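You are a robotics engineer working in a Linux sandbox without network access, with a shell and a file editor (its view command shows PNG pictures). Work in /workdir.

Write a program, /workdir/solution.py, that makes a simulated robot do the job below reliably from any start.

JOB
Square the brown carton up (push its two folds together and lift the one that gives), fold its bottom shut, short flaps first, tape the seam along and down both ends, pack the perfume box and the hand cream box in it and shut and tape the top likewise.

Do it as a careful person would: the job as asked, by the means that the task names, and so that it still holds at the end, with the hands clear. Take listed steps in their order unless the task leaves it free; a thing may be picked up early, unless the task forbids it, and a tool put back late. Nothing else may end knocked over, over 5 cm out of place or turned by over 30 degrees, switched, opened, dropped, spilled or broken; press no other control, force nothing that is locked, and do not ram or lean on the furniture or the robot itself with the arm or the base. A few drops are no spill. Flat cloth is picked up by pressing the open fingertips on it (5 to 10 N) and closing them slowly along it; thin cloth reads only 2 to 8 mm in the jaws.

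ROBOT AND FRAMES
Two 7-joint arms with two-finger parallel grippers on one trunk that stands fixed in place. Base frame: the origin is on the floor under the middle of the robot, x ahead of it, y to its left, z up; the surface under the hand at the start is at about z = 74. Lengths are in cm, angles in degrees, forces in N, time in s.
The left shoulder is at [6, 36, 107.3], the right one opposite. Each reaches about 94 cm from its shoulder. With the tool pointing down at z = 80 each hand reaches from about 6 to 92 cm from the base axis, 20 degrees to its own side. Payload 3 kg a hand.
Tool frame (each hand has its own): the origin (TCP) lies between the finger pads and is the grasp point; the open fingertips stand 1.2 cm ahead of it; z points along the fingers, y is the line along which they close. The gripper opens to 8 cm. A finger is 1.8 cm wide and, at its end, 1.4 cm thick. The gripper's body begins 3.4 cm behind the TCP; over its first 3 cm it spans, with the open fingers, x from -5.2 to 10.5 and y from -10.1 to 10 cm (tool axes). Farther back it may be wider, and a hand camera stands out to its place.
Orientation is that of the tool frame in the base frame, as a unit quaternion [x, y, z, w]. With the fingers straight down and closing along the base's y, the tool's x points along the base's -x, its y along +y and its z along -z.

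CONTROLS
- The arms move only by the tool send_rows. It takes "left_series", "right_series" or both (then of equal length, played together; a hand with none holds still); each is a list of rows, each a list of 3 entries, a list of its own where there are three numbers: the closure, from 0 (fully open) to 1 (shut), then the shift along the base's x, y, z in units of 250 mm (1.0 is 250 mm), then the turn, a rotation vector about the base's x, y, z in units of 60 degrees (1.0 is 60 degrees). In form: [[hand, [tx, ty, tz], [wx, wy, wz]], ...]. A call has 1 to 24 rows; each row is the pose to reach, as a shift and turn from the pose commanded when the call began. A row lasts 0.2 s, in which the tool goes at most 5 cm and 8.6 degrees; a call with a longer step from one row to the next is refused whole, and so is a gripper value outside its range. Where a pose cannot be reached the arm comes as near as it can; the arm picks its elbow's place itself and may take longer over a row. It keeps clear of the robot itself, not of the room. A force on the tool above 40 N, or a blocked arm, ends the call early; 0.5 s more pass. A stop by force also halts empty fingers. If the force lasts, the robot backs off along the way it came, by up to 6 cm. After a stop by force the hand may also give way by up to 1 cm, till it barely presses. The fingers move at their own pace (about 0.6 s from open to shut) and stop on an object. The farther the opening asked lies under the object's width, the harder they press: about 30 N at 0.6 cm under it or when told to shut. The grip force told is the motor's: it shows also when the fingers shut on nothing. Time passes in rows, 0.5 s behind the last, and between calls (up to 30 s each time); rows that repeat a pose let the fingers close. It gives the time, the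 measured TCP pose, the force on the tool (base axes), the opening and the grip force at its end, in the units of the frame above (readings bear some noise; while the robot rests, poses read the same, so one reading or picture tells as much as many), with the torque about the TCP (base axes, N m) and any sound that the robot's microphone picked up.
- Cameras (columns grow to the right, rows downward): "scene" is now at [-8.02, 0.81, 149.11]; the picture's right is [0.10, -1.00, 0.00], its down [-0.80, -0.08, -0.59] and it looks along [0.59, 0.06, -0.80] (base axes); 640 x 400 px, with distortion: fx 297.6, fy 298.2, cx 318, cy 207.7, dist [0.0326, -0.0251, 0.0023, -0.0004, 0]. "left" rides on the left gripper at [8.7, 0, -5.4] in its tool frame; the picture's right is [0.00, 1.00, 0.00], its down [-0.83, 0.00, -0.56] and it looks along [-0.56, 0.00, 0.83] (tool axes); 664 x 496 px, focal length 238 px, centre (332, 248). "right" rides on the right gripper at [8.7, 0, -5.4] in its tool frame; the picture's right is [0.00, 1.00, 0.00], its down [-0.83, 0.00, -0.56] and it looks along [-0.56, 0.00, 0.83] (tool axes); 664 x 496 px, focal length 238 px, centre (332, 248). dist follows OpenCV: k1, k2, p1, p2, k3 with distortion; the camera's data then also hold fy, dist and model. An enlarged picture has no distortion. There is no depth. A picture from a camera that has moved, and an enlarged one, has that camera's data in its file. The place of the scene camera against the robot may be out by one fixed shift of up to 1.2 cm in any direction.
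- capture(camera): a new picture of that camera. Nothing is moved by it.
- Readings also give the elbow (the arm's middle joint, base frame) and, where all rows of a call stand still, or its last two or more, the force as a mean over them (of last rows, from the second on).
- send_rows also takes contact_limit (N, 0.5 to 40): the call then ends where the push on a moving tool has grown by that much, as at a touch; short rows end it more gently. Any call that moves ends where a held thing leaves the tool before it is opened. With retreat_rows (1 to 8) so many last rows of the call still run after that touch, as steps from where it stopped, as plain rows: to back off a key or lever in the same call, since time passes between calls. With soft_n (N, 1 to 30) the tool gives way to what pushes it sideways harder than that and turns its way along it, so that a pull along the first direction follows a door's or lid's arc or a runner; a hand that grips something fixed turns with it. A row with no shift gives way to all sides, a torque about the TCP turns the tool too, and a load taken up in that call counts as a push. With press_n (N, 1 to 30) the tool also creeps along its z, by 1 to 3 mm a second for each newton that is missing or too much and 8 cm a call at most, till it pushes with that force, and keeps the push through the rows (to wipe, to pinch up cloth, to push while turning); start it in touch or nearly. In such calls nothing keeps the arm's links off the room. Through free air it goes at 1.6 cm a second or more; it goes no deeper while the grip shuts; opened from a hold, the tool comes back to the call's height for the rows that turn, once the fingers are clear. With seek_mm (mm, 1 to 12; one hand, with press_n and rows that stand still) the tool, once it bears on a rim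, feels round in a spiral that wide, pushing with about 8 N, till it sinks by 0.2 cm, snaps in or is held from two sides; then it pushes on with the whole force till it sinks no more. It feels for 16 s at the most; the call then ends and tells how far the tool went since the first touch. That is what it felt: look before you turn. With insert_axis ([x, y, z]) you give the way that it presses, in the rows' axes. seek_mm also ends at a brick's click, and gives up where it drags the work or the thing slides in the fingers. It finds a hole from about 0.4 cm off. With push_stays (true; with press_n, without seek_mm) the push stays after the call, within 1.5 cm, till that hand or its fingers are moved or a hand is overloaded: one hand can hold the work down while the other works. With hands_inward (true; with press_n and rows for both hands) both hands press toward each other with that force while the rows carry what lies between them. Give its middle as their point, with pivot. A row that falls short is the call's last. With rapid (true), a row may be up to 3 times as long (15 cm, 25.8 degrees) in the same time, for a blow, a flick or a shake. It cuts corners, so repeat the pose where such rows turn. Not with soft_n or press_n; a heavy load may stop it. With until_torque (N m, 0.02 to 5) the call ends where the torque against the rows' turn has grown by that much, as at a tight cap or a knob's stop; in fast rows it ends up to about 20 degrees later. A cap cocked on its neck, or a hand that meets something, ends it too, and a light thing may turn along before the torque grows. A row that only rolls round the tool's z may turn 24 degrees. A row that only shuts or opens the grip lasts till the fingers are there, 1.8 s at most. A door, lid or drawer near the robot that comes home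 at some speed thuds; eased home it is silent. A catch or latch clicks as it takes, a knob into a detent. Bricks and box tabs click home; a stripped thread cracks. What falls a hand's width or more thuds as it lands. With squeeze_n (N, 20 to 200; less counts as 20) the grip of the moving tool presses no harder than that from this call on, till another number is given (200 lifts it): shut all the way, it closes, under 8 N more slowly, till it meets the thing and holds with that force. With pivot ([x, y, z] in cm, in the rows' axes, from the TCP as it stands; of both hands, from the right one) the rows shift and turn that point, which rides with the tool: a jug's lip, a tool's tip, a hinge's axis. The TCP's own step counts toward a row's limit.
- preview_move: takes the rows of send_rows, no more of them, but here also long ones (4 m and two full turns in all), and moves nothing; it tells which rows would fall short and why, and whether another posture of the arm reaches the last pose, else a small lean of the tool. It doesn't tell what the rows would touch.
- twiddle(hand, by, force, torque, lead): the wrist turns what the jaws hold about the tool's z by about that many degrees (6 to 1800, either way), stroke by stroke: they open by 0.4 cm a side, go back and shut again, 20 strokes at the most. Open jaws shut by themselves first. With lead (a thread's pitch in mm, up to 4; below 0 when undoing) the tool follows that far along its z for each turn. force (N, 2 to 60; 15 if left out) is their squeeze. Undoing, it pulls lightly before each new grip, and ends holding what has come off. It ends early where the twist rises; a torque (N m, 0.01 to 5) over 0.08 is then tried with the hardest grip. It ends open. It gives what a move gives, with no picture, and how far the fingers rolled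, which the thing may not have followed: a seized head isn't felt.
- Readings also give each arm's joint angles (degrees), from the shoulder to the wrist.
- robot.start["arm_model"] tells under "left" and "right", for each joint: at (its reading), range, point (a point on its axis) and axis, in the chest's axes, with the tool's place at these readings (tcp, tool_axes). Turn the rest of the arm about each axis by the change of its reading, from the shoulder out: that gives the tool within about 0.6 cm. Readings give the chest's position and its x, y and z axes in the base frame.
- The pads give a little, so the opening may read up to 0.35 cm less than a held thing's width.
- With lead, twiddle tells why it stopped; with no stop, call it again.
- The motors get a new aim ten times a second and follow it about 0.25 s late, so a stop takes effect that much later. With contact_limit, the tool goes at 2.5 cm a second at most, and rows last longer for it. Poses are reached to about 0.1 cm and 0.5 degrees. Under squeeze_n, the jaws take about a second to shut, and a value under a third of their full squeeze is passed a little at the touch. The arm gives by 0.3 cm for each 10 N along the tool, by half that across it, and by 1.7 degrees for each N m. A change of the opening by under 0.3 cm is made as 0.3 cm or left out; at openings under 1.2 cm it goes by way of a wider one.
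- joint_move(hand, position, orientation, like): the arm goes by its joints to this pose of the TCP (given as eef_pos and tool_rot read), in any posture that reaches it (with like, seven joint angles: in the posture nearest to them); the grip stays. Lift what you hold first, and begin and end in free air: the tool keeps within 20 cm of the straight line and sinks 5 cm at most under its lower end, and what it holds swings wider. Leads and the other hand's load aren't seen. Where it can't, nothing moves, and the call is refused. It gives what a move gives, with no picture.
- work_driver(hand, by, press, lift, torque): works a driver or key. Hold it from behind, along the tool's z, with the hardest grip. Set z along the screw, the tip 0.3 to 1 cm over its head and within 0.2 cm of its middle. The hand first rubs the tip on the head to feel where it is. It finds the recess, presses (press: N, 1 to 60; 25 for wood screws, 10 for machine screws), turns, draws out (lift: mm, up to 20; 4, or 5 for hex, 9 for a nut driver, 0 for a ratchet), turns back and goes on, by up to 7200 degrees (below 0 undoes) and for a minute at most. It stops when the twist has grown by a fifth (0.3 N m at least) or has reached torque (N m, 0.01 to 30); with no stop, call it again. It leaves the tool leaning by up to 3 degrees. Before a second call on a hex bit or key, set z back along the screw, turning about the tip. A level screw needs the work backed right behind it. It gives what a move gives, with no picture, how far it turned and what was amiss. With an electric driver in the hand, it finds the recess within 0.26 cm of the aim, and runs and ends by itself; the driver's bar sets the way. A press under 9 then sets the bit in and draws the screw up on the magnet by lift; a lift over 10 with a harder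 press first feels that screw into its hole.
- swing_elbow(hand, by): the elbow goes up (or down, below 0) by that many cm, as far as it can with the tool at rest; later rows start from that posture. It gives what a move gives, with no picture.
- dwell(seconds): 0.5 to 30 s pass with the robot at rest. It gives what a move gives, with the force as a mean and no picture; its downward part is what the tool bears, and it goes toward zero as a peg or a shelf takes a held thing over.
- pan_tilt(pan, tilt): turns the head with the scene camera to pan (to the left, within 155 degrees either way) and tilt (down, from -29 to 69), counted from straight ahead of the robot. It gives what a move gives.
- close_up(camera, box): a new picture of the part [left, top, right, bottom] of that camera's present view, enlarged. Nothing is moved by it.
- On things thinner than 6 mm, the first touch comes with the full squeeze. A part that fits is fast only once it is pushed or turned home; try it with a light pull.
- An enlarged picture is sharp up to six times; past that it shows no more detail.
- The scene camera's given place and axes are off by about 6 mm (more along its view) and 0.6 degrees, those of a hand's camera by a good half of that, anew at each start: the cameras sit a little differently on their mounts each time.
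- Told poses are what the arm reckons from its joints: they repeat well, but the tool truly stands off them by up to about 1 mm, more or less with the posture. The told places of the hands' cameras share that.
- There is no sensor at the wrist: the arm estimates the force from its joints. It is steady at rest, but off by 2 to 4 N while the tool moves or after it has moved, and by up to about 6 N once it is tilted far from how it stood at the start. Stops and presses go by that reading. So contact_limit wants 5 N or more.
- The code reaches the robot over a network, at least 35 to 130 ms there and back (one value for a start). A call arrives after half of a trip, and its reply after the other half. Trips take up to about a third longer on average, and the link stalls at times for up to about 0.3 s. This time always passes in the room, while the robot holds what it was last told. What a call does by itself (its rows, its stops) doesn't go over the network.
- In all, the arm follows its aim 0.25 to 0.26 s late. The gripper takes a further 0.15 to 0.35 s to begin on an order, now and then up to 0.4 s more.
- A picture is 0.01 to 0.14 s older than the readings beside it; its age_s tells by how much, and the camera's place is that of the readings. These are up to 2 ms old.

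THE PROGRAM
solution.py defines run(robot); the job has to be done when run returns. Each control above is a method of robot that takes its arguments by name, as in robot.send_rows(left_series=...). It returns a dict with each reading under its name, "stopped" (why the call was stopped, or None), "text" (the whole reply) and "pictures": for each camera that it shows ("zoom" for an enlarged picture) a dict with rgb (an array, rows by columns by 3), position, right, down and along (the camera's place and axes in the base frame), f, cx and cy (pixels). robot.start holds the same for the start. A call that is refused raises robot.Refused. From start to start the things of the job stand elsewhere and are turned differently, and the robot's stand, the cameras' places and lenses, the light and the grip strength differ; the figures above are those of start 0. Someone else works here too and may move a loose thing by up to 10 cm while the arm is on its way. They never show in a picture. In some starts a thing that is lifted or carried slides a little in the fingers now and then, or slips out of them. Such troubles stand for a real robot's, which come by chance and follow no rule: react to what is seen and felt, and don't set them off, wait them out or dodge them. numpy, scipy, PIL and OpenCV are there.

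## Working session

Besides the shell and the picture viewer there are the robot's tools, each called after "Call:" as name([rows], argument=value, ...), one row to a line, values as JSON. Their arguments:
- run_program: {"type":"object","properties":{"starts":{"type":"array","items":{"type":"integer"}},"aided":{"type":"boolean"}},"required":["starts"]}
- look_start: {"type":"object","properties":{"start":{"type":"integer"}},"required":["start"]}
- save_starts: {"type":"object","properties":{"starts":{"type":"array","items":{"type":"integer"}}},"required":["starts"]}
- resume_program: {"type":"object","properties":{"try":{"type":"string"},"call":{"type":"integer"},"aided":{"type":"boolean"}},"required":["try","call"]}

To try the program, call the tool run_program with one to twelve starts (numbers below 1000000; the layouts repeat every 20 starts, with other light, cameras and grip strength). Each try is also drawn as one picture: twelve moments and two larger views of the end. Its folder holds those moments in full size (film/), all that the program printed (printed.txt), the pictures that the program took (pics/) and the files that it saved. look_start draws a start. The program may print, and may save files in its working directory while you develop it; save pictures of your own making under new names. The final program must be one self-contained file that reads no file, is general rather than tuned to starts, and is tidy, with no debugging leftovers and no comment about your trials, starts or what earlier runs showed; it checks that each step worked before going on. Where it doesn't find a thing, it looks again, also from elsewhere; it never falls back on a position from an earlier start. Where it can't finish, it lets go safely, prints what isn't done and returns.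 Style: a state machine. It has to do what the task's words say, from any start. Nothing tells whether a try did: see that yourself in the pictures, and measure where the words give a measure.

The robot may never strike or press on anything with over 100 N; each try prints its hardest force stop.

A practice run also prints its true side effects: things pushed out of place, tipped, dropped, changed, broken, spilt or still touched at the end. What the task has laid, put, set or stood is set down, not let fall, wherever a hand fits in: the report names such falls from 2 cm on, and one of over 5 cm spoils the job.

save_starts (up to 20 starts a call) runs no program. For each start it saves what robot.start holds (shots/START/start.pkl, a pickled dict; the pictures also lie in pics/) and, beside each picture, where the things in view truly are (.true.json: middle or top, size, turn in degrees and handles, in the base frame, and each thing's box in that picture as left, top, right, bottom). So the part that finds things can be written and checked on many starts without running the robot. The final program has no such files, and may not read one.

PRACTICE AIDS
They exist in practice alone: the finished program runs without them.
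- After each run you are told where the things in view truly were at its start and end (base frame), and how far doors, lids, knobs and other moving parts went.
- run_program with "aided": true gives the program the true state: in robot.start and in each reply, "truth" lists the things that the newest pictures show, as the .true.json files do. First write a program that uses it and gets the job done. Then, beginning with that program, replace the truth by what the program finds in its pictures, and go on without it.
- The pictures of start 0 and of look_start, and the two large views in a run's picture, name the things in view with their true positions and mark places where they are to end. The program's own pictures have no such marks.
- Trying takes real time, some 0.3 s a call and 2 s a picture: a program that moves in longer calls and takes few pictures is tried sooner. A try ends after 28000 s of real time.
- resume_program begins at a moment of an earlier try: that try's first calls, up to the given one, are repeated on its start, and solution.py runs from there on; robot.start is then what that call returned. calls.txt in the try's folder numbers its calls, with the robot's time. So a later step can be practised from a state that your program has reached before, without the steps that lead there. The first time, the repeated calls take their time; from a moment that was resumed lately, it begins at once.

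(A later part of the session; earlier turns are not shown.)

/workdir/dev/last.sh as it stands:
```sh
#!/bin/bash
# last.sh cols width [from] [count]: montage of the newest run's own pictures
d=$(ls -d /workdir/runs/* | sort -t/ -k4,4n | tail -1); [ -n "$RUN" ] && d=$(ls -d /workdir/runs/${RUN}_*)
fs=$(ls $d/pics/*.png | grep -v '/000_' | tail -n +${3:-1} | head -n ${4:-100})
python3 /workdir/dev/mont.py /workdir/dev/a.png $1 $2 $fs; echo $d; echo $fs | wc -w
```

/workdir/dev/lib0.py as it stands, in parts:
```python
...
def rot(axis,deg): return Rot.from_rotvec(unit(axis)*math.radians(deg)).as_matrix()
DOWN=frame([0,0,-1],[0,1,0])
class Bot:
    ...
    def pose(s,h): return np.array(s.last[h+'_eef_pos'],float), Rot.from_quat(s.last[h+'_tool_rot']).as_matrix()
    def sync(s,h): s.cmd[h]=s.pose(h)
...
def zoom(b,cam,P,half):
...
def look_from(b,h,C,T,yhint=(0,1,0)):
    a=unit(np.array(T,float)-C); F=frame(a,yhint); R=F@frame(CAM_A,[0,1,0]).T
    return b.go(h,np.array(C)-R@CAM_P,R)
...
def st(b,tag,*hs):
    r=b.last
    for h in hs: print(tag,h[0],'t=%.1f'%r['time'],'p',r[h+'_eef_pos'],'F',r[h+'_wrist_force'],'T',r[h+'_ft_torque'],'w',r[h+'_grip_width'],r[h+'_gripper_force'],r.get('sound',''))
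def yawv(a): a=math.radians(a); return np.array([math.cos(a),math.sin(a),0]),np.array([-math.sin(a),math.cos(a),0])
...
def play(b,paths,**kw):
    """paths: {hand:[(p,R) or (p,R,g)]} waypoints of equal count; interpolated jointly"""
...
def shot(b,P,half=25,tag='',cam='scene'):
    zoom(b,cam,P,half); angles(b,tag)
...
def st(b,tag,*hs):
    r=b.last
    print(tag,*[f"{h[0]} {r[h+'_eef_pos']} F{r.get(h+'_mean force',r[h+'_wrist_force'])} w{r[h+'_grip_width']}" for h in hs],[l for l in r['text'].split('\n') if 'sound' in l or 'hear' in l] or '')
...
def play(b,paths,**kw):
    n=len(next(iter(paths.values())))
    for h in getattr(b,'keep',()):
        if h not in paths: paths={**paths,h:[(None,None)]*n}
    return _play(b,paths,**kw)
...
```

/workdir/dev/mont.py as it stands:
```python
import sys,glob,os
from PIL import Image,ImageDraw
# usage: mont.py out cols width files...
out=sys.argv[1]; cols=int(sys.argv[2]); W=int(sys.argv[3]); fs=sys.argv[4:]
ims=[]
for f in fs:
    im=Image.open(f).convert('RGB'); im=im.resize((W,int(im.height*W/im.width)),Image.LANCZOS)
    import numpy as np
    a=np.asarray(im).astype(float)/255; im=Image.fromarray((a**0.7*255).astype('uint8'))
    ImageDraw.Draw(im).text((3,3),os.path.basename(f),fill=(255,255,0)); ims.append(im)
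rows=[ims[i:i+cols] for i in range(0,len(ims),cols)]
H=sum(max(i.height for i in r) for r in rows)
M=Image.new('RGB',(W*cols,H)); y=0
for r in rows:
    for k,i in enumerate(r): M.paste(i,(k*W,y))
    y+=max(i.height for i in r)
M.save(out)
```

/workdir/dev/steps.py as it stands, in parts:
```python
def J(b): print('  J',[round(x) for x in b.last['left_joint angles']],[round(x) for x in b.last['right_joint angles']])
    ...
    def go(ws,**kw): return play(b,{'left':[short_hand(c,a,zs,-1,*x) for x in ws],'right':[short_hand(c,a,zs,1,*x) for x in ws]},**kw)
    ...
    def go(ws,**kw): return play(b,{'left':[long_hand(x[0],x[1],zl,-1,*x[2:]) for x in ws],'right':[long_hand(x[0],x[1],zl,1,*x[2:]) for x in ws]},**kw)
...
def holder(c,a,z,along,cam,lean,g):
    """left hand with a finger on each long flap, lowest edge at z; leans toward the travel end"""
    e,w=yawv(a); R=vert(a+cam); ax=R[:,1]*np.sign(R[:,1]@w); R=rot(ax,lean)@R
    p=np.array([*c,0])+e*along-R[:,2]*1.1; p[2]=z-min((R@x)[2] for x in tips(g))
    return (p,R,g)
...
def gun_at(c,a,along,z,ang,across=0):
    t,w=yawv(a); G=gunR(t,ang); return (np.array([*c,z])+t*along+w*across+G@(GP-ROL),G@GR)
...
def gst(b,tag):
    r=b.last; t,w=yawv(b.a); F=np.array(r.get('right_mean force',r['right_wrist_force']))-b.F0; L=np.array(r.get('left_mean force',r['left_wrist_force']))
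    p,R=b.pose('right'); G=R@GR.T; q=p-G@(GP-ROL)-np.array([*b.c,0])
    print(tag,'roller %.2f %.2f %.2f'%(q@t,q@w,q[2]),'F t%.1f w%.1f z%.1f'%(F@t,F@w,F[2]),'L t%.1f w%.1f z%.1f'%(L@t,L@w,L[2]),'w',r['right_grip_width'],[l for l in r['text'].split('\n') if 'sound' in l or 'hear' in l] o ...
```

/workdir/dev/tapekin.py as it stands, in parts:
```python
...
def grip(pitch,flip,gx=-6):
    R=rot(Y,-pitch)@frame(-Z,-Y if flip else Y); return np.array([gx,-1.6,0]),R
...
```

Call:
resume_program(try="035_start3", call=85, aided=true)

```text
start 3: the program ran to its end; ended at 223 s after 19 calls; force stops 0; side effects: parcel back bottom is still touched; parcel front bottom is still touched; parcel gun is still touched; picture: runs/036_start3/film.png
truly, at the start (base frame, cm): brown carton middle [45.5, -8.5, 74.2], turned -90.0 degrees; perfume box middle [49.5, 28.8, 76.4], turned -154.0 degrees; brown carton inside top [41.2, -8.5, 81.8], turned -90.0 degrees; hand cream box middle [55.3, 18.2, 76.2], turned -149.0 degrees; brown carton back top flap middle [54.1, -23.5, 75.1], turned to 0.0 degrees (shut 90.0, open 0.0); wooden tray middle [52.4, 23.5, 74.6], turned -61.0 degrees; brown carton back wall middle [45.5, -23.5, 75.1], turned to 178.0 degrees (shut 90.0, open 0.0); brown carton front top flap middle [54.1, -8.5, 74.2], turned to 0.0 degrees (shut 90.0, open 0.0); brown carton left top flap middle [53.7, -5.0, 74.8], turned to 0.0 degrees (shut 90.0, open 0.0); brown carton left wall middle [45.5, -5.0, 74.8], turned to 2.0 degrees (shut 90.0, open 0.0); carton leaflet middle [85.5, -16.0, 87.3], turned -90.0 degrees; brown carton back bottom flap middle [36.8, -23.5, 75.1], turned to 0.0 degrees (shut 90.0, open 0.0); brown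 carton front bottom flap middle [36.8, -8.5, 74.2], turned to 0.0 degrees (shut 90.0, open 0.0); brown carton left bottom flap middle [37.2, -5.0, 74.8], turned to 0.0 degrees (shut 90.0, open 0.0); red tape gun middle [47.6, -47.0, 76.9], turned 0.0 degrees
truly, at the end (base frame, cm): brown carton middle [47.8, -7.0, 86.4], turned -155.0 degrees; brown carton inside top [51.0, -14.0, 90.6], turned -155.0 degrees; hand cream box middle [55.3, 18.2, 76.2], turned -149.0 degrees; brown carton right bottom flap middle [44.3, -17.2, 90.8], turned to 90.1 degrees (shut 90.0, open 0.0); brown carton right wall middle [40.8, -18.7, 86.4], turned to 89.0 degrees (shut 90.0, open 0.0); brown carton back bottom flap middle [52.4, -17.6, 91.2], turned to 90.3 degrees (shut 90.0, open 0.0); red tape gun middle [58.3, -10.6, 107.3], turned 24.0 degrees; brown carton front bottom flap middle [49.4, -10.5, 91.2], turned to 90.3 degrees (shut 90.0, open 0.0); brown carton back wall middle [54.0, -21.1, 86.4], turned to 91.0 degrees (shut 90.0, open 0.0); brown carton right top flap middle [40.8, -18.7, 78.1], turned to 0.0 degrees (shut 90.0, open 0.0); brown carton left bottom flap middle [57.6, -10.9, 90.8], turned to 90.0 degrees (shut 90.0, open 0.0); brown carton front top flap middle [47.8, -7.0, 77.8], turned to -0.2 degrees (shut 90.0, open 0.0); brown carton left wall middle [61.1, -9.4, 86.4], turned to 89.0 degrees (shut 90.0, open 0.0); brown carton left top flap middle [61.1, -9.4, 78.2], turned to 0.0 degrees (shut 90.0, open 0.0); carton leaflet middle [85.5, -16.0, 87.3], turned -90.0 degrees
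truly, parts that move: brown carton back top flap turns from 90 (shut) to 0 (open) degrees: 0 at the start, 0 to 0 on the way, 0 at the end; brown carton back wall turns from 90 (shut) to 0 (open) degrees: 178 at the start, 90.7 to 178 on the way, 91 at the end; brown carton front top flap turns from 90 (shut) to 0 (open) degrees: 0 at the start, -0.2 to 1.5 on the way, -0.2 at the end; brown carton left top flap turns from 90 (shut) to 0 (open) degrees: 0 at the start, 0 to 0 on the way, 0 at the end; brown carton left wall turns from 90 (shut) to 0 (open) degrees: 2 at the start, 2 to 89.3 on the way, 89 at the end; brown carton back bottom flap turns from 90 (shut) to 0 (open) degrees: 0 at the start, 0 to 90.3 on the way, 90.3 at the end; brown carton front bottom flap turns from 90 (shut) to 0 (open) degrees: 0 at the start, 0 to 90.3 on the way, 90.3 at the end; brown carton left bottom flap turns from 90 (shut) to 0 (open) degrees: 0 at the start, 0 to 90 on the way, 90 at the end
free roller -13.91 -0.09 86.38 F t0.0 w0.0 z0.0 L t1.2 w-1.1 z23.5 w 2.2 
-12.6 roller -12.58 -0.03 86.39 F t-0.7 w-0.5 z-0.7 L t1.6 w-1.0 z23.5 w 2.2 
-12.2 roller -12.42 -0.01 86.39 F t-4.4 w1.1 z1.5 L t1.8 w-0.9 z23.5 w 2.2 
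-11.8 roller -12.38 0.05 86.39 F t-5.8 w-0.7 z0.7 L t1.9 w-0.8 z23.6 w 2.2 ['heard: rip']
-3.5 roller -12.41 0.14 87.86 F t-5.0 w-0.1 z0.9 L t1.8 w-1.0 z23.6 w 2.2 ['heard: rip']
-2 roller -12.36 0.06 89.43 F t-4.7 w0.9 z-0.7 L t1.8 w-0.9 z23.5 w 2.2 ['heard: rip']
-0.5 roller -12.35 0.09 90.97 F t-6.7 w0.4 z0.5 L t1.8 w-1.0 z23.4 w 2.2 
(-11.6, 0.5) roller -11.65 0.02 91.93 F t-1.3 w-0.0 z1.8 L t1.7 w-1.0 z23.4 w 2.2 ['heard: rip']
(-11, 0.9) roller -11.13 -0.03 92.42 F t-2.9 w0.2 z4.0 L t1.6 w-0.8 z23.4 w 2.2 
(-9, 1.0) roller -8.84 0.01 92.52 F t-1.3 w-0.1 z6.5 L t1.5 w-0.8 z23.2 w 2.2 ['heard: rip']
(-7, 1.0) roller -6.95 -0.05 92.52 F t-1.6 w-0.5 z6.8 L t1.4 w-0.6 z23.2 w 2.2 ['heard: rip']
(-5, 1.0) roller -4.91 0.01 92.53 F t-1.5 w-1.1 z7.2 L t1.5 w-0.6 z23.1 w 2.2 ['heard: rip']
ANG  Kbf=90 Kw=91 fbf=90 lbf=90 lw=89 rbf=90 rw=89 | [47.8, -7.0, 86.4] -155.0 90
  carton c [ 50.95 -14.05  86.4 ] axis -155.4
['brown carton', 'brown carton inside', 'hand cream box', 'brown carton right bottom flap', 'brown carton right wall', 'brown carton back bottom flap', 'red tape gun', 'brown carton front bottom flap', 'brown carton back wall', 'brown carton right top flap', 'brown carton left bottom flap', 'brown carton front top flap', 'brown carton left wall', 'brown carton left top flap', 'carton leaflet']
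```

```bash
cd /workdir; dev/last.sh 2 620; tail -1 runs/036_start3/calls.txt
```

```text
/workdir/runs/036_start3
5
104 222.9 s close_up
```

View /workdir/dev/a.png

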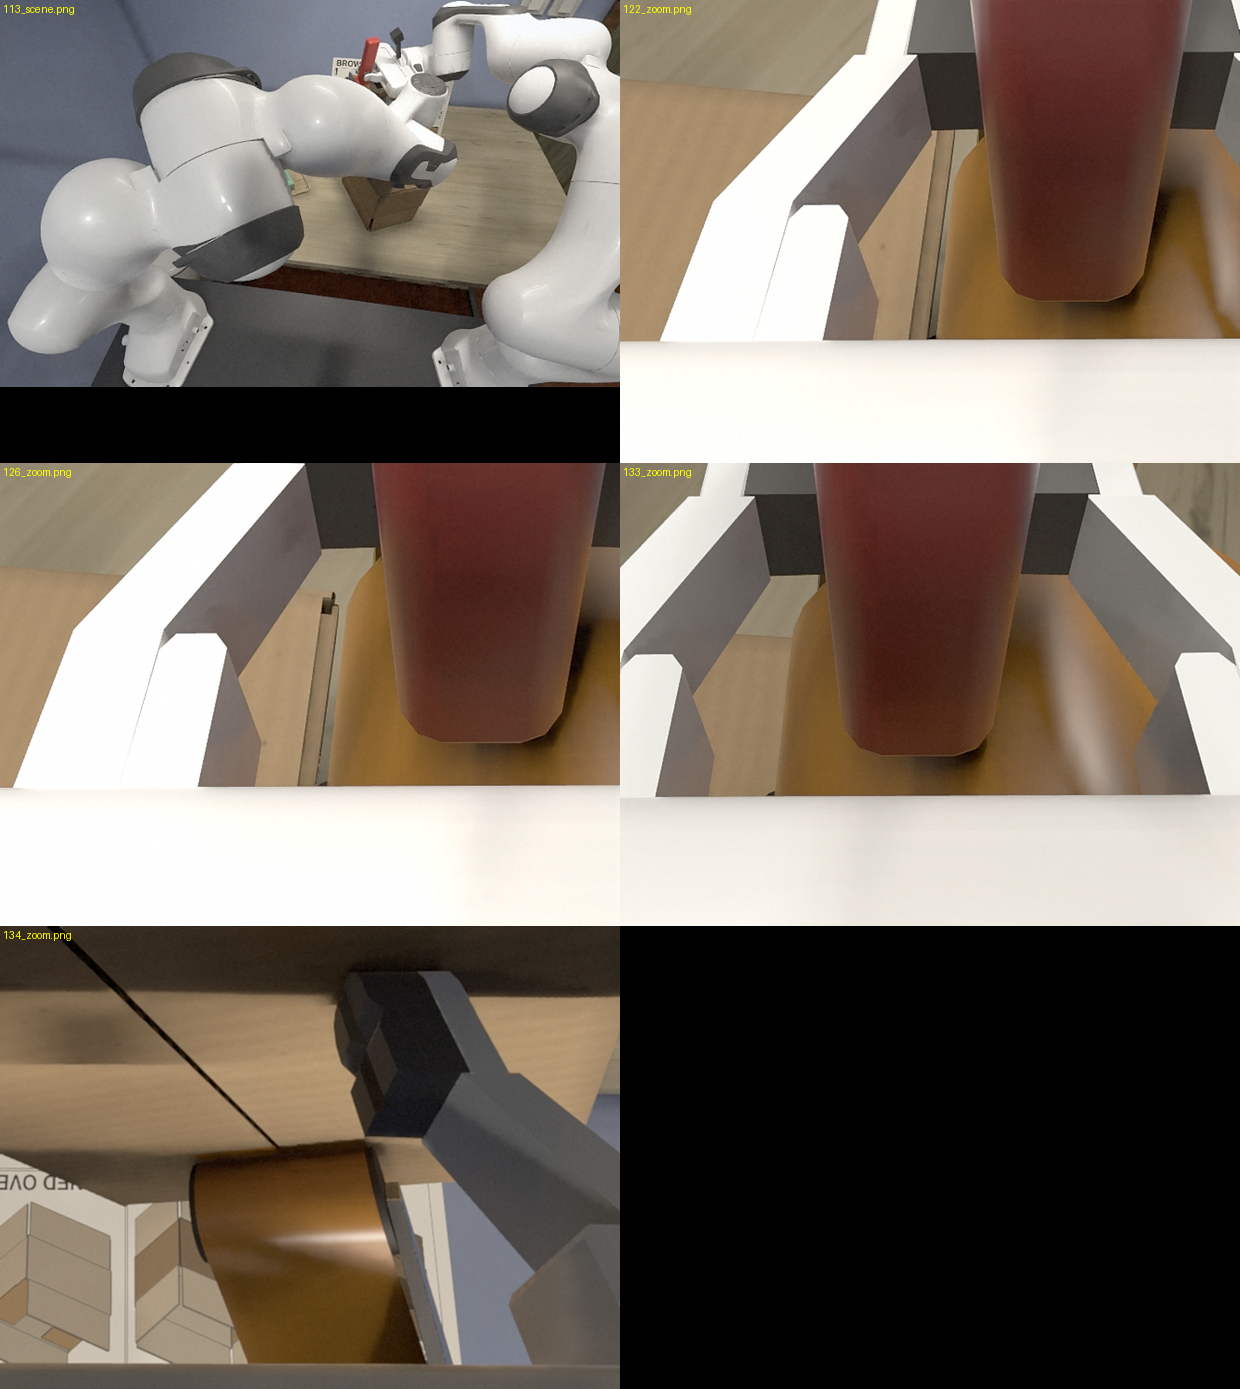

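```bash
cd /workdir
cat dev/lib0.py dev/steps.py > solution.py; cat >> solution.py <<'E'
def run(robot):
    b=Bot(robot); c=(50.95,-14.05); a=205.1; top=91.4; e,w=yawv(a); b.c=c; b.a=a; b.grip['right']=1; C=np.array([*c,top])
    G=lambda *x:gun_at(c,a,*x); b.F0=np.array([1.2,0,-4.7])*0
    b.cmd['right']=b.pose('right'); b.keep=['right']
    play(b,{'right':[G(-5,top+1.0,98)]},hold=1)
    b.go('left',b.cmd['left'][0]+Z*5); b.go('left',b.cmd['left'][0]-w*22+Z*3); gst(b,'alone'); shot(b,C,20,'alone')
    b.keep=[]
    for s,ang in((0,108),(5,120),(9,130)): play(b,{'right':[G(s,top+1.0,ang)]},step=1,hold=2); gst(b,(s,ang))
    b.keep=['right']; H=lambda z:holder(c,a,z,-6,-25,0,0)
    play(b,{'left':[(H(top+6)[0]-w*15,H(0)[1]),H(top+6),H(top+1)]}); zoom(b,'left',C-e*6,14); play(b,{'left':[H(top-0.45)]},step=0.5,hold=2); b.keep=['left']; gst(b,'backed'); J(b)
    for s,z,ang in((11.2,1.0,136),(11.9,0.5,139),(12.1,-0.3,140),(12.1,-2.5,140),(12.1,-5,140)): play(b,{'right':[G(s,top+z,ang)]},step=0.5,hold=2); gst(b,(s,z,ang))
    J(b); shot(b,C+e*11,14,'end')
    for s,ang in((12.1,135),(12.2,130),(12.45,125),(12.7,120),(12.95,115),(13.2,110)):
        play(b,{'right':[G(s,top-5,ang)]},step=0.5,hold=2); gst(b,(s,ang))
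    shot(b,C+e*11,14,'cut')
    play(b,{'right':[G(16,top-5,110)]},step=0.5,hold=2); gst(b,'off'); shot(b,C+e*11,14,'off'); J(b)
E
```

```text
(no output)
```

Call:
resume_program(try="036_start3", call=104, aided=true)

```text
start 3: the program ran to its end; ended at 248 s after 15 calls; force stops 1, the hardest at 52 N; side effects: parcel back bottom is still touched; parcel front bottom is still touched; parcel gun is still touched; picture: runs/037_start3/film.png
truly, at the start (base frame, cm): brown carton middle [45.5, -8.5, 74.2], turned -90.0 degrees; perfume box middle [49.5, 28.8, 76.4], turned -154.0 degrees; brown carton inside top [41.2, -8.5, 81.8], turned -90.0 degrees; hand cream box middle [55.3, 18.2, 76.2], turned -149.0 degrees; brown carton back top flap middle [54.1, -23.5, 75.1], turned to 0.0 degrees (shut 90.0, open 0.0); wooden tray middle [52.4, 23.5, 74.6], turned -61.0 degrees; brown carton back wall middle [45.5, -23.5, 75.1], turned to 178.0 degrees (shut 90.0, open 0.0); brown carton front top flap middle [54.1, -8.5, 74.2], turned to 0.0 degrees (shut 90.0, open 0.0); brown carton left top flap middle [53.7, -5.0, 74.8], turned to 0.0 degrees (shut 90.0, open 0.0); brown carton left wall middle [45.5, -5.0, 74.8], turned to 2.0 degrees (shut 90.0, open 0.0); carton leaflet middle [85.5, -16.0, 87.3], turned -90.0 degrees; brown carton back bottom flap middle [36.8, -23.5, 75.1], turned to 0.0 degrees (shut 90.0, open 0.0); brown carton front bottom flap middle [36.8, -8.5, 74.2], turned to 0.0 degrees (shut 90.0, open 0.0); brown carton left bottom flap middle [37.2, -5.0, 74.8], turned to 0.0 degrees (shut 90.0, open 0.0); red tape gun middle [47.6, -47.0, 76.9], turned 0.0 degrees
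truly, at the end (base frame, cm): brown carton middle [48.1, -7.2, 86.4], turned -155.0 degrees; perfume box middle [49.5, 28.8, 76.4], turned -154.0 degrees; brown carton inside top [51.3, -14.1, 90.6], turned -155.0 degrees; hand cream box middle [55.3, 18.2, 76.2], turned -149.0 degrees; brown carton front bottom flap middle [49.7, -10.6, 91.2], turned to 90.3 degrees (shut 90.0, open 0.0); brown carton back bottom flap middle [52.7, -17.8, 91.2], turned to 90.3 degrees (shut 90.0, open 0.0); brown carton left wall middle [61.3, -9.6, 86.4], turned to 89.0 degrees (shut 90.0, open 0.0); red tape gun middle [32.7, -22.5, 104.0], turned 24.0 degrees; brown carton back wall middle [54.3, -21.2, 86.4], turned to 91.0 degrees (shut 90.0, open 0.0); brown carton right bottom flap middle [44.5, -17.3, 90.8], turned to 90.3 degrees (shut 90.0, open 0.0); brown carton front top flap middle [48.0, -7.1, 77.8], turned to -1.3 degrees (shut 90.0, open 0.0); brown carton right wall middle [41.0, -18.9, 86.4], turned to 89.0 degrees (shut 90.0, open 0.0); brown carton right top flap middle [41.0, -18.8, 78.2], turned to 0.0 degrees (shut 90.0, open 0.0); carton leaflet middle [85.5, -16.0, 87.3], turned -90.0 degrees; wooden tray middle [52.4, 23.5, 74.6], turned -61.0 degrees
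truly, parts that move: brown carton back top flap turns from 90 (shut) to 0 (open) degrees: 0 at the start, 0 to 0 on the way, 0 at the end; brown carton back wall turns from 90 (shut) to 0 (open) degrees: 178 at the start, 91 to 178 on the way, 91 at the end; brown carton front top flap turns from 90 (shut) to 0 (open) degrees: 0 at the start, -2.3 to 1.5 on the way, -1.3 at the end; brown carton left top flap turns from 90 (shut) to 0 (open) degrees: 0 at the start, 0 to 0 on the way, 0 at the end; brown carton left wall turns from 90 (shut) to 0 (open) degrees: 2 at the start, 2 to 89.1 on the way, 89 at the end; brown carton back bottom flap turns from 90 (shut) to 0 (open) degrees: 0 at the start, 0 to 90.3 on the way, 90.3 at the end; brown carton front bottom flap turns from 90 (shut) to 0 (open) degrees: 0 at the start, 0 to 90.3 on the way, 90.3 at the end; brown carton left bottom flap turns from 90 (shut) to 0 (open) degrees: 0 at the start, 0 to 90.1 on the way, 90.1 at the end
alone roller -4.97 0.05 92.52 F t-0.8 w1.3 z6.0 L t1.8 w1.0 z0.3 w 2.2 
ANG alone Kbf=90 Kw=91 fbf=90 lbf=90 lw=89 rbf=90 rw=89 | [47.8, -6.9, 86.4] -155.0 90
(0, 108) roller -0.29 0.03 92.49 F t-2.8 w0.3 z4.1 L t1.4 w-0.3 z-0.2 w 2.2 ['heard: rip']
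(5, 120) roller 4.75 0.09 92.45 F t-2.5 w-0.7 z1.4 L t2.5 w-1.2 z0.3 w 2.18 ['heard: rip, rip']
(9, 130) roller 8.89 0.08 92.44 F t-2.6 w0.1 z-1.1 L t2.5 w-0.9 z0.3 w 2.18 ['heard: rip']
backed roller 8.97 0.02 92.43 F t-1.4 w0.5 z-0.6 L t3.2 w-2.0 z31.2 w 2.18 
  J [8, 44, 45, 90, -35, 60, 63] [-24, -14, 11, 151, 61, 116, -5]
(11.2, 1.0, 136) roller 11.21 -0.01 92.36 F t-1.0 w-0.8 z1.3 L t4.0 w-1.4 z33.0 w 2.18 ['heard: rip']
(11.9, 0.5, 139) roller 12.04 -0.01 91.75 F t3.3 w-0.5 z3.4 L t3.9 w-1.4 z33.0 w 2.2 
(12.1, -0.3, 140) roller 12.03 -0.01 91.72 F t15.0 w-0.8 z21.4 L t2.9 w-0.4 z32.1 w 2.2 
STOP stopped in row 3 (right hand): the force on the tool passed its limit at 52 N (the readings are from after the stop); the commanded pose is now the measured one
```

```bash
cd /workdir; cat dev/lib0.py dev/steps.py > solution.py; cat >> solution.py <<'E'
def run(robot):
    b=Bot(robot); c=(50.95,-14.05); a=205.1; top=91.4; e,w=yawv(a); b.c=c; b.a=a; b.grip['right']=1; C=np.array([*c,top])
    G=lambda *x:gun_at(c,a,*x); b.F0=np.zeros(3)
    b.cmd['right']=b.pose('right'); b.keep=['right']
    play(b,{'right':[G(-5,top+1.0,98)]},hold=1)
    b.go('left',b.cmd['left'][0]+Z*5); b.go('left',b.cmd['left'][0]-w*22+Z*3)
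    b.keep=[]
    play(b,{'right':[G(0,top+1,108),G(5,top+0.95,120),G(9,top+0.9,130)]},step=1,hold=2); gst(b,9)
    b.keep=['right']; H=lambda z:holder(c,a,z,-6,-25,0,0)
    play(b,{'left':[(H(top+6)[0]-w*15,H(0)[1]),H(top+6),H(top+1)]}); zoom(b,'left',C-e*6,14); play(b,{'left':[H(top-0.25)]},step=0.5,hold=2); b.keep=['left']; gst(b,'backed'); J(b)
    for s,z,ang in((11.0,0.95,136),(11.9,0.9,139),(12.6,0.2,140),(12.7,-0.8,140),(12.15,-1.2,140),(12.15,-3,140),(12.15,-5,140)): play(b,{'right':[G(s,top+z,ang)]},step=0.5,hold=2); gst(b,(s,z,ang))
    J(b); shot(b,C+e*11,14,'end')
    for s,ang in((12.15,135),(12.2,130),(12.45,125),(12.7,120),(12.95,115),(13.2,110)):
        play(b,{'right':[G(s,top-5,ang)]},step=0.5,hold=2); gst(b,(s,ang))
    shot(b,C+e*11,14,'cut')
    play(b,{'right':[G(16,top-5,110)]},step=0.5,hold=2); gst(b,'off'); shot(b,C+e*11,14,'off'); J(b)
E
```

```text
(no output)
```

Call:
resume_program(try="036_start3", call=104, aided=true)

```text
start 3: the program ran to its end; ended at 265 s after 26 calls; force stops 0; side effects: parcel back bottom is still touched; parcel front bottom is still touched; parcel gun is still touched; picture: runs/038_start3/film.png
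truly, at the start (base frame, cm): brown carton middle [45.5, -8.5, 74.2], turned -90.0 degrees; perfume box middle [49.5, 28.8, 76.4], turned -154.0 degrees; brown carton inside top [41.2, -8.5, 81.8], turned -90.0 degrees; hand cream box middle [55.3, 18.2, 76.2], turned -149.0 degrees; brown carton back top flap middle [54.1, -23.5, 75.1], turned to 0.0 degrees (shut 90.0, open 0.0); wooden tray middle [52.4, 23.5, 74.6], turned -61.0 degrees; brown carton back wall middle [45.5, -23.5, 75.1], turned to 178.0 degrees (shut 90.0, open 0.0); brown carton front top flap middle [54.1, -8.5, 74.2], turned to 0.0 degrees (shut 90.0, open 0.0); brown carton left top flap middle [53.7, -5.0, 74.8], turned to 0.0 degrees (shut 90.0, open 0.0); brown carton left wall middle [45.5, -5.0, 74.8], turned to 2.0 degrees (shut 90.0, open 0.0); carton leaflet middle [85.5, -16.0, 87.3], turned -90.0 degrees; brown carton back bottom flap middle [36.8, -23.5, 75.1], turned to 0.0 degrees (shut 90.0, open 0.0); brown carton front bottom flap middle [36.8, -8.5, 74.2], turned to 0.0 degrees (shut 90.0, open 0.0); brown carton left bottom flap middle [37.2, -5.0, 74.8], turned to 0.0 degrees (shut 90.0, open 0.0); red tape gun middle [47.6, -47.0, 76.9], turned 0.0 degrees
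truly, at the end (base frame, cm): brown carton middle [47.9, -7.2, 86.4], turned -155.0 degrees; perfume box middle [49.5, 28.8, 76.4], turned -154.0 degrees; brown carton inside top [51.1, -14.1, 90.6], turned -155.0 degrees; hand cream box middle [55.3, 18.2, 76.2], turned -149.0 degrees; brown carton front bottom flap middle [49.5, -10.6, 91.2], turned to 90.3 degrees (shut 90.0, open 0.0); brown carton back bottom flap middle [52.5, -17.8, 91.2], turned to 90.3 degrees (shut 90.0, open 0.0); red tape gun middle [36.4, -20.8, 101.3], turned 24.0 degrees; brown carton back wall middle [54.1, -21.2, 86.4], turned to 91.0 degrees (shut 90.0, open 0.0); brown carton right bottom flap middle [44.4, -17.3, 90.8], turned to 90.1 degrees (shut 90.0, open 0.0); brown carton front top flap middle [47.9, -7.1, 77.8], turned to -1.4 degrees (shut 90.0, open 0.0); brown carton right wall middle [40.9, -18.9, 86.4], turned to 89.0 degrees (shut 90.0, open 0.0); brown carton right top flap middle [40.9, -18.9, 78.2], turned to 0.0 degrees (shut 90.0, open 0.0); carton leaflet middle [85.5, -16.0, 87.3], turned -90.0 degrees; wooden tray middle [52.4, 23.5, 74.6], turned -61.0 degrees
truly, parts that move: brown carton back top flap turns from 90 (shut) to 0 (open) degrees: 0 at the start, 0 to 0 on the way, 0 at the end; brown carton back wall turns from 90 (shut) to 0 (open) degrees: 178 at the start, 91 to 178 on the way, 91 at the end; brown carton front top flap turns from 90 (shut) to 0 (open) degrees: 0 at the start, -1.5 to 0.8 on the way, -1.4 at the end; brown carton left top flap turns from 90 (shut) to 0 (open) degrees: 0 at the start, 0 to 0 on the way, 0 at the end; brown carton left wall turns from 90 (shut) to 0 (open) degrees: 2 at the start, 2 to 89 on the way,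 89 at the end; brown carton back bottom flap turns from 90 (shut) to 0 (open) degrees: 0 at the start, 0 to 90.3 on the way, 90.3 at the end; brown carton front bottom flap turns from 90 (shut) to 0 (open) degrees: 0 at the start, 0 to 90.3 on the way, 90.3 at the end; brown carton left bottom flap turns from 90 (shut) to 0 (open) degrees: 0 at the start, 0 to 0 on the way, 0 at the end
9 roller 8.68 0.04 92.44 F t-1.0 w-0.9 z1.2 L t2.5 w0.1 z-0.2 w 2.18 ['heard: rip']
backed roller 8.78 0.11 92.42 F t-3.1 w0.4 z1.6 L t1.8 w-3.1 z31.6 w 2.18 
  J [8, 44, 45, 90, -35, 60, 63] [-24, -14, 11, 151, 61, 116, -6]
(11.0, 0.95, 136) roller 10.90 -0.04 92.41 F t-0.9 w-0.9 z0.1 L t1.6 w-1.9 z31.4 w 2.18 ['heard: rip']
(11.9, 0.9, 139) roller 11.99 0.02 92.15 F t-2.7 w0.2 z-4.7 L t1.7 w-1.9 z31.5 w 2.2 
(12.6, 0.2, 140) roller 12.63 -0.03 91.42 F t-1.1 w-0.4 z-5.2 L t1.6 w-1.9 z31.5 w 2.2 
(12.7, -0.8, 140) roller 12.80 -0.04 90.40 F t-1.4 w-0.5 z-4.8 L t1.6 w-1.8 z31.5 w 2.2 
(12.15, -1.2, 140) roller 12.73 -0.04 89.78 F t5.6 w-0.2 z-1.5 L t1.2 w-1.3 z31.1 w 2.18 ['heard: rip']
(12.15, -3, 140) roller 12.66 -0.03 88.01 F t4.2 w-0.2 z-3.5 L t1.3 w-1.9 z31.4 w 2.21 ['heard: rip']
(12.15, -5, 140) roller 12.64 -0.07 85.97 F t4.7 w-0.5 z-2.8 L t1.3 w-1.8 z31.4 w 2.21 ['heard: rip']
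  J [8, 44, 45, 90, -35, 60, 63] [-25, -9, 7, 160, 51, 110, -28]
ANG end Kbf=90 Kw=91 fbf=90 ftf=-1 rbf=90 rw=89 | [47.9, -7.2, 86.4] -155.0 90
(12.15, 135) roller 12.61 -0.06 86.06 F t3.1 w-0.3 z-5.1 L t1.3 w-1.7 z31.3 w 2.21 
(12.2, 130) roller 12.67 0.02 86.08 F t3.7 w-1.2 z-3.8 L t0.7 w-0.9 z30.5 w 2.21 ['heard: snap']
(12.45, 125) roller 12.85 0.00 86.14 F t2.6 w-1.2 z-4.8 L t0.9 w-1.4 z30.6 w 2.21 
(12.7, 120) roller 13.04 0.04 86.17 F t2.7 w-0.2 z-5.5 L t0.7 w-1.4 z30.1 w 2.21 
(12.95, 115) roller 13.48 0.06 86.32 F t6.2 w-0.6 z2.2 L t0.2 w-0.7 z29.7 w 2.21 
(13.2, 110) roller 13.86 -0.02 86.43 F t8.8 w-1.3 z6.7 L t-0.2 w-0.1 z29.4 w 2.22 
ANG cut Kbf=90 Kw=91 fbf=90 ftf=-2 rbf=90 rw=89 | [47.9, -7.2, 86.4] -155.0 90
off roller 15.95 -0.11 86.31 F t-1.7 w-1.0 z-5.6 L t0.6 w-1.2 z30.2 w 2.21 
ANG off Kbf=90 Kw=91 fbf=90 ftf=-1 rbf=90 rw=89 | [47.9, -7.2, 86.4] -155.0 90
  J [8, 44, 45, 90, -35, 60, 63] [-22, -9, 10, 152, 59, 113, 10]
```

```bash
cd /workdir
tail -1 runs/038_start3/calls.txt; cat >> dev/steps.py <<'E'
def return_gun(b,gc,gyaw,c,a,top):
    t,w=yawv(a); G=rot(Z,gyaw); p=np.array([*gc,76.9])+G@GP; R=G@GR; C=np.array([*c,top])
    q,Q=gun_at(c,a,15,top+4,100)
    play(b,{'right':[(q,Q),(q+w*14-t*6,Q),(p+Z*24+X*3,R),(p+Z*3,R)]}); J(b); play(b,{'right':[(p-Z*0.05,R)]},step=0.5,hold=2); st(b,'gun down','right')
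    play(b,{'right':[(p,R,0.3)]},hold=3); play(b,{'right':[(p+Z*14,R,0.3)]})
E
cat dev/lib0.py dev/steps.py > solution.py; cat >> solution.py <<'E'
def run(robot):
    b=Bot(robot); c=(51.1,-14.1); a=205.1; top=91.4; e,w=yawv(a); b.grip['right']=1; C=np.array([*c,top])
    b.go('left',b.cmd['left'][0]+Z*8); b.go('left',[45,25,105],DOWN); b.sync('left')
    return_gun(b,(47.6,-47),0,c,a,top)
    shot(b,C,18,'taped'); print(list(b.truth))
    look_from(b,'left',C-e*20-w*8+Z*12,C-e*11-Z*3,w); zoom(b,'left',C-e*11-Z*2,12)
    b.go('left',[45,25,105],DOWN)
    robot.capture(camera='right')
E
```

```text
130 264.8 s close_up
```

Call:
resume_program(try="038_start3", call=130, aided=true)

```text
start 3: the program ran to its end; ended at 266 s after 1 calls; force stops 0; side effects: parcel gun is still touched; picture: runs/039_start3/film.png
truly, at the start (base frame, cm): brown carton middle [45.5, -8.5, 74.2], turned -90.0 degrees; perfume box middle [49.5, 28.8, 76.4], turned -154.0 degrees; brown carton inside top [41.2, -8.5, 81.8], turned -90.0 degrees; hand cream box middle [55.3, 18.2, 76.2], turned -149.0 degrees; brown carton back top flap middle [54.1, -23.5, 75.1], turned to 0.0 degrees (shut 90.0, open 0.0); wooden tray middle [52.4, 23.5, 74.6], turned -61.0 degrees; brown carton back wall middle [45.5, -23.5, 75.1], turned to 178.0 degrees (shut 90.0, open 0.0); brown carton front top flap middle [54.1, -8.5, 74.2], turned to 0.0 degrees (shut 90.0, open 0.0); brown carton left top flap middle [53.7, -5.0, 74.8], turned to 0.0 degrees (shut 90.0, open 0.0); brown carton left wall middle [45.5, -5.0, 74.8], turned to 2.0 degrees (shut 90.0, open 0.0); carton leaflet middle [85.5, -16.0, 87.3], turned -90.0 degrees; brown carton back bottom flap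 middle [36.8, -23.5, 75.1], turned to 0.0 degrees (shut 90.0, open 0.0); brown carton front bottom flap middle [36.8, -8.5, 74.2], turned to 0.0 degrees (shut 90.0, open 0.0); brown carton left bottom flap middle [37.2, -5.0, 74.8], turned to 0.0 degrees (shut 90.0, open 0.0); red tape gun middle [47.6, -47.0, 76.9], turned 0.0 degrees
truly, at the end (base frame, cm): brown carton middle [47.8, -6.9, 86.4], turned -155.0 degrees; perfume box middle [49.5, 28.8, 76.4], turned -154.0 degrees; brown carton inside top [51.0, -13.9, 90.6], turned -155.0 degrees; hand cream box middle [55.3, 18.2, 76.2], turned -149.0 degrees; red tape gun middle [36.4, -20.8, 101.3], turned 24.0 degrees; brown carton front bottom flap middle [49.4, -10.4, 91.2], turned to 90.3 degrees (shut 90.0, open 0.0); brown carton back bottom flap middle [52.4, -17.5, 91.2], turned to 90.3 degrees (shut 90.0, open 0.0); brown carton right bottom flap middle [44.3, -17.1, 90.8], turned to 90.1 degrees (shut 90.0, open 0.0); brown carton back wall middle [54.0, -21.0, 86.4], turned to 91.0 degrees (shut 90.0, open 0.0); brown carton right wall middle [40.8, -18.6, 86.4], turned to 89.0 degrees (shut 90.0, open 0.0); brown carton front top flap middle [47.8, -6.9, 77.8], turned to -0.1 degrees (shut 90.0, open 0.0); brown carton right top flap middle [40.8, -18.6, 78.2], turned to 0.0 degrees (shut 90.0, open 0.0); carton leaflet middle [85.5, -16.0, 87.3], turned -90.0 degrees; wooden tray middle [52.4, 23.5, 74.6], turned -61.0 degrees
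truly, parts that move: brown carton back top flap turns from 90 (shut) to 0 (open) degrees: 0 at the start, 0 to 0 on the way, 0 at the end; brown carton back wall turns from 90 (shut) to 0 (open) degrees: 178 at the start, 91 to 178 on the way, 91 at the end; brown carton front top flap turns from 90 (shut) to 0 (open) degrees: 0 at the start, -1.5 to 0.8 on the way, -0.1 at the end; brown carton left top flap turns from 90 (shut) to 0 (open) degrees: 0 at the start, 0 to 0 on the way, 0 at the end; brown carton left wall turns from 90 (shut) to 0 (open) degrees: 2 at the start, 2 to 2 on the way, 2 at the end; brown carton back bottom flap turns from 90 (shut) to 0 (open) degrees: 0 at the start, 0 to 90.3 on the way, 90.3 at the end; brown carton front bottom flap turns from 90 (shut) to 0 (open) degrees: 0 at the start, 0 to 90.3 on the way, 90.3 at the end; brown carton left bottom flap turns from 90 (shut) to 0 (open) degrees: 0 at the start, 0 to 0 on the way, 0 at the end
SHORT left 1.6 0.6 [5.9, 39.3, 48.7, 88.0, -31.4, 67.1, 60.9] ["left joints allow a turn about the tool's z of: [280.0, -60.0]"]
```

```bash
cd /workdir; sed -i "s/b.go('left',b.cmd\['left'\]\[0\]+Z\*8); b.go('left',\[45,25,105\],DOWN); b.sync('left')/b.go('left',[45,25,105],DOWN)/" solution.py; tail -9 solution.py | head -3
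```

```text
    play(b,{'right':[(p,R,0.3)]},hold=3); play(b,{'right':[(p+Z*14,R,0.3)]})
def run(robot):
    b=Bot(robot); c=(51.1,-14.1); a=205.1; top=91.4; e,w=yawv(a); b.grip['right']=1; C=np.array([*c,top])
```

Call:
resume_program(try="039_start3", call=131, aided=true)

```text
start 3: the program ran to its end; ended at 290 s after 12 calls; force stops 0; side effects: none; picture: runs/040_start3/film.png
truly, at the start (base frame, cm): brown carton middle [45.5, -8.5, 74.2], turned -90.0 degrees; perfume box middle [49.5, 28.8, 76.4], turned -154.0 degrees; brown carton inside top [41.2, -8.5, 81.8], turned -90.0 degrees; hand cream box middle [55.3, 18.2, 76.2], turned -149.0 degrees; brown carton back top flap middle [54.1, -23.5, 75.1], turned to 0.0 degrees (shut 90.0, open 0.0); wooden tray middle [52.4, 23.5, 74.6], turned -61.0 degrees; brown carton back wall middle [45.5, -23.5, 75.1], turned to 178.0 degrees (shut 90.0, open 0.0); brown carton front top flap middle [54.1, -8.5, 74.2], turned to 0.0 degrees (shut 90.0, open 0.0); brown carton left top flap middle [53.7, -5.0, 74.8], turned to 0.0 degrees (shut 90.0, open 0.0); brown carton left wall middle [45.5, -5.0, 74.8], turned to 2.0 degrees (shut 90.0, open 0.0); carton leaflet middle [85.5, -16.0, 87.3], turned -90.0 degrees; brown carton back bottom flap middle [36.8, -23.5, 75.1], turned to 0.0 degrees (shut 90.0, open 0.0); brown carton front bottom flap middle [36.8, -8.5, 74.2], turned to 0.0 degrees (shut 90.0, open 0.0); brown carton left bottom flap middle [37.2, -5.0, 74.8], turned to 0.0 degrees (shut 90.0, open 0.0); red tape gun middle [47.6, -47.0, 76.9], turned 0.0 degrees
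truly, at the end (base frame, cm): brown carton middle [47.8, -6.9, 86.4], turned -155.0 degrees; perfume box middle [49.5, 28.8, 76.4], turned -154.0 degrees; brown carton inside top [51.0, -13.9, 90.6], turned -155.0 degrees; hand cream box middle [55.3, 18.2, 76.2], turned -149.0 degrees; red tape gun middle [47.6, -46.9, 76.9], turned 0.0 degrees; brown carton right wall middle [40.8, -18.6, 86.4], turned to 89.0 degrees (shut 90.0, open 0.0); brown carton back wall middle [54.0, -21.0, 86.4], turned to 91.0 degrees (shut 90.0, open 0.0); wooden tray middle [52.4, 23.5, 74.6], turned -61.0 degrees; brown carton right bottom flap middle [44.3, -17.1, 90.8], turned to 90.1 degrees (shut 90.0, open 0.0); brown carton right top flap middle [40.8, -18.6, 78.2], turned to 0.0 degrees (shut 90.0, open 0.0); brown carton back bottom flap middle [52.4, -17.5, 91.2], turned to 90.3 degrees (shut 90.0, open 0.0); brown carton back top flap middle [54.0, -20.9, 77.8], turned to 1.4 degrees (shut 90.0, open 0.0); brown carton front bottom flap middle [49.4, -10.4, 91.2], turned to 90.3 degrees (shut 90.0, open 0.0); brown carton left bottom flap middle [57.6, -10.9, 90.8], turned to 90.0 degrees (shut 90.0, open 0.0); brown carton front top flap middle [47.8, -6.9, 77.8], turned to -0.1 degrees (shut 90.0, open 0.0); brown carton left wall middle [61.1, -9.3, 86.4], turned to 89.0 degrees (shut 90.0, open 0.0)
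truly, parts that move: brown carton back top flap turns from 90 (shut) to 0 (open) degrees: 0 at the start, 0 to 1.4 on the way, 1.4 at the end; brown carton back wall turns from 90 (shut) to 0 (open) degrees: 178 at the start, 91 to 178 on the way, 91 at the end; brown carton front top flap turns from 90 (shut) to 0 (open) degrees: 0 at the start, -1.4 to 0 on the way, -0.1 at the end; brown carton left top flap turns from 90 (shut) to 0 (open) degrees: 0 at the start, 0 to 0 on the way, 0 at the end; brown carton left wall turns from 90 (shut) to 0 (open) degrees: 2 at the start, 2 to 89 on the way, 89 at the end; brown carton back bottom flap turns from 90 (shut) to 0 (open) degrees: 0 at the start, 0 to 90.3 on the way, 90.3 at the end; brown carton front bottom flap turns from 90 (shut) to 0 (open) degrees: 0 at the start, 0 to 90.3 on the way, 90.3 at the end; brown carton left bottom flap turns from 90 (shut) to 0 (open) degrees: 0 at the start, 0 to 90 on the way, 90 at the end
  J [-27, -31, 40, 145, 22, 61, -2] [-28, 11, 7, 159, -6, 11, -16]
gun down r [41.59, -48.66, 76.93] F[-0.35, 0.16, 0.23] w2.2 
ANG taped Kbf=90 Kw=91 fbf=90 lbf=90 lw=89 rbf=90 rw=89 | [47.8, -6.9, 86.4] -155.0 90
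['brown carton', 'perfume box', 'brown carton inside', 'hand cream box', 'red tape gun', 'brown carton right wall', 'brown carton back wall', 'wooden tray', 'brown carton right bottom flap', 'brown carton right top flap', 'brown carton back bottom flap', 'brown carton front bottom flap', 'brown carton left bottom flap', 'brown carton front top flap', 'brown carton left wall']
```

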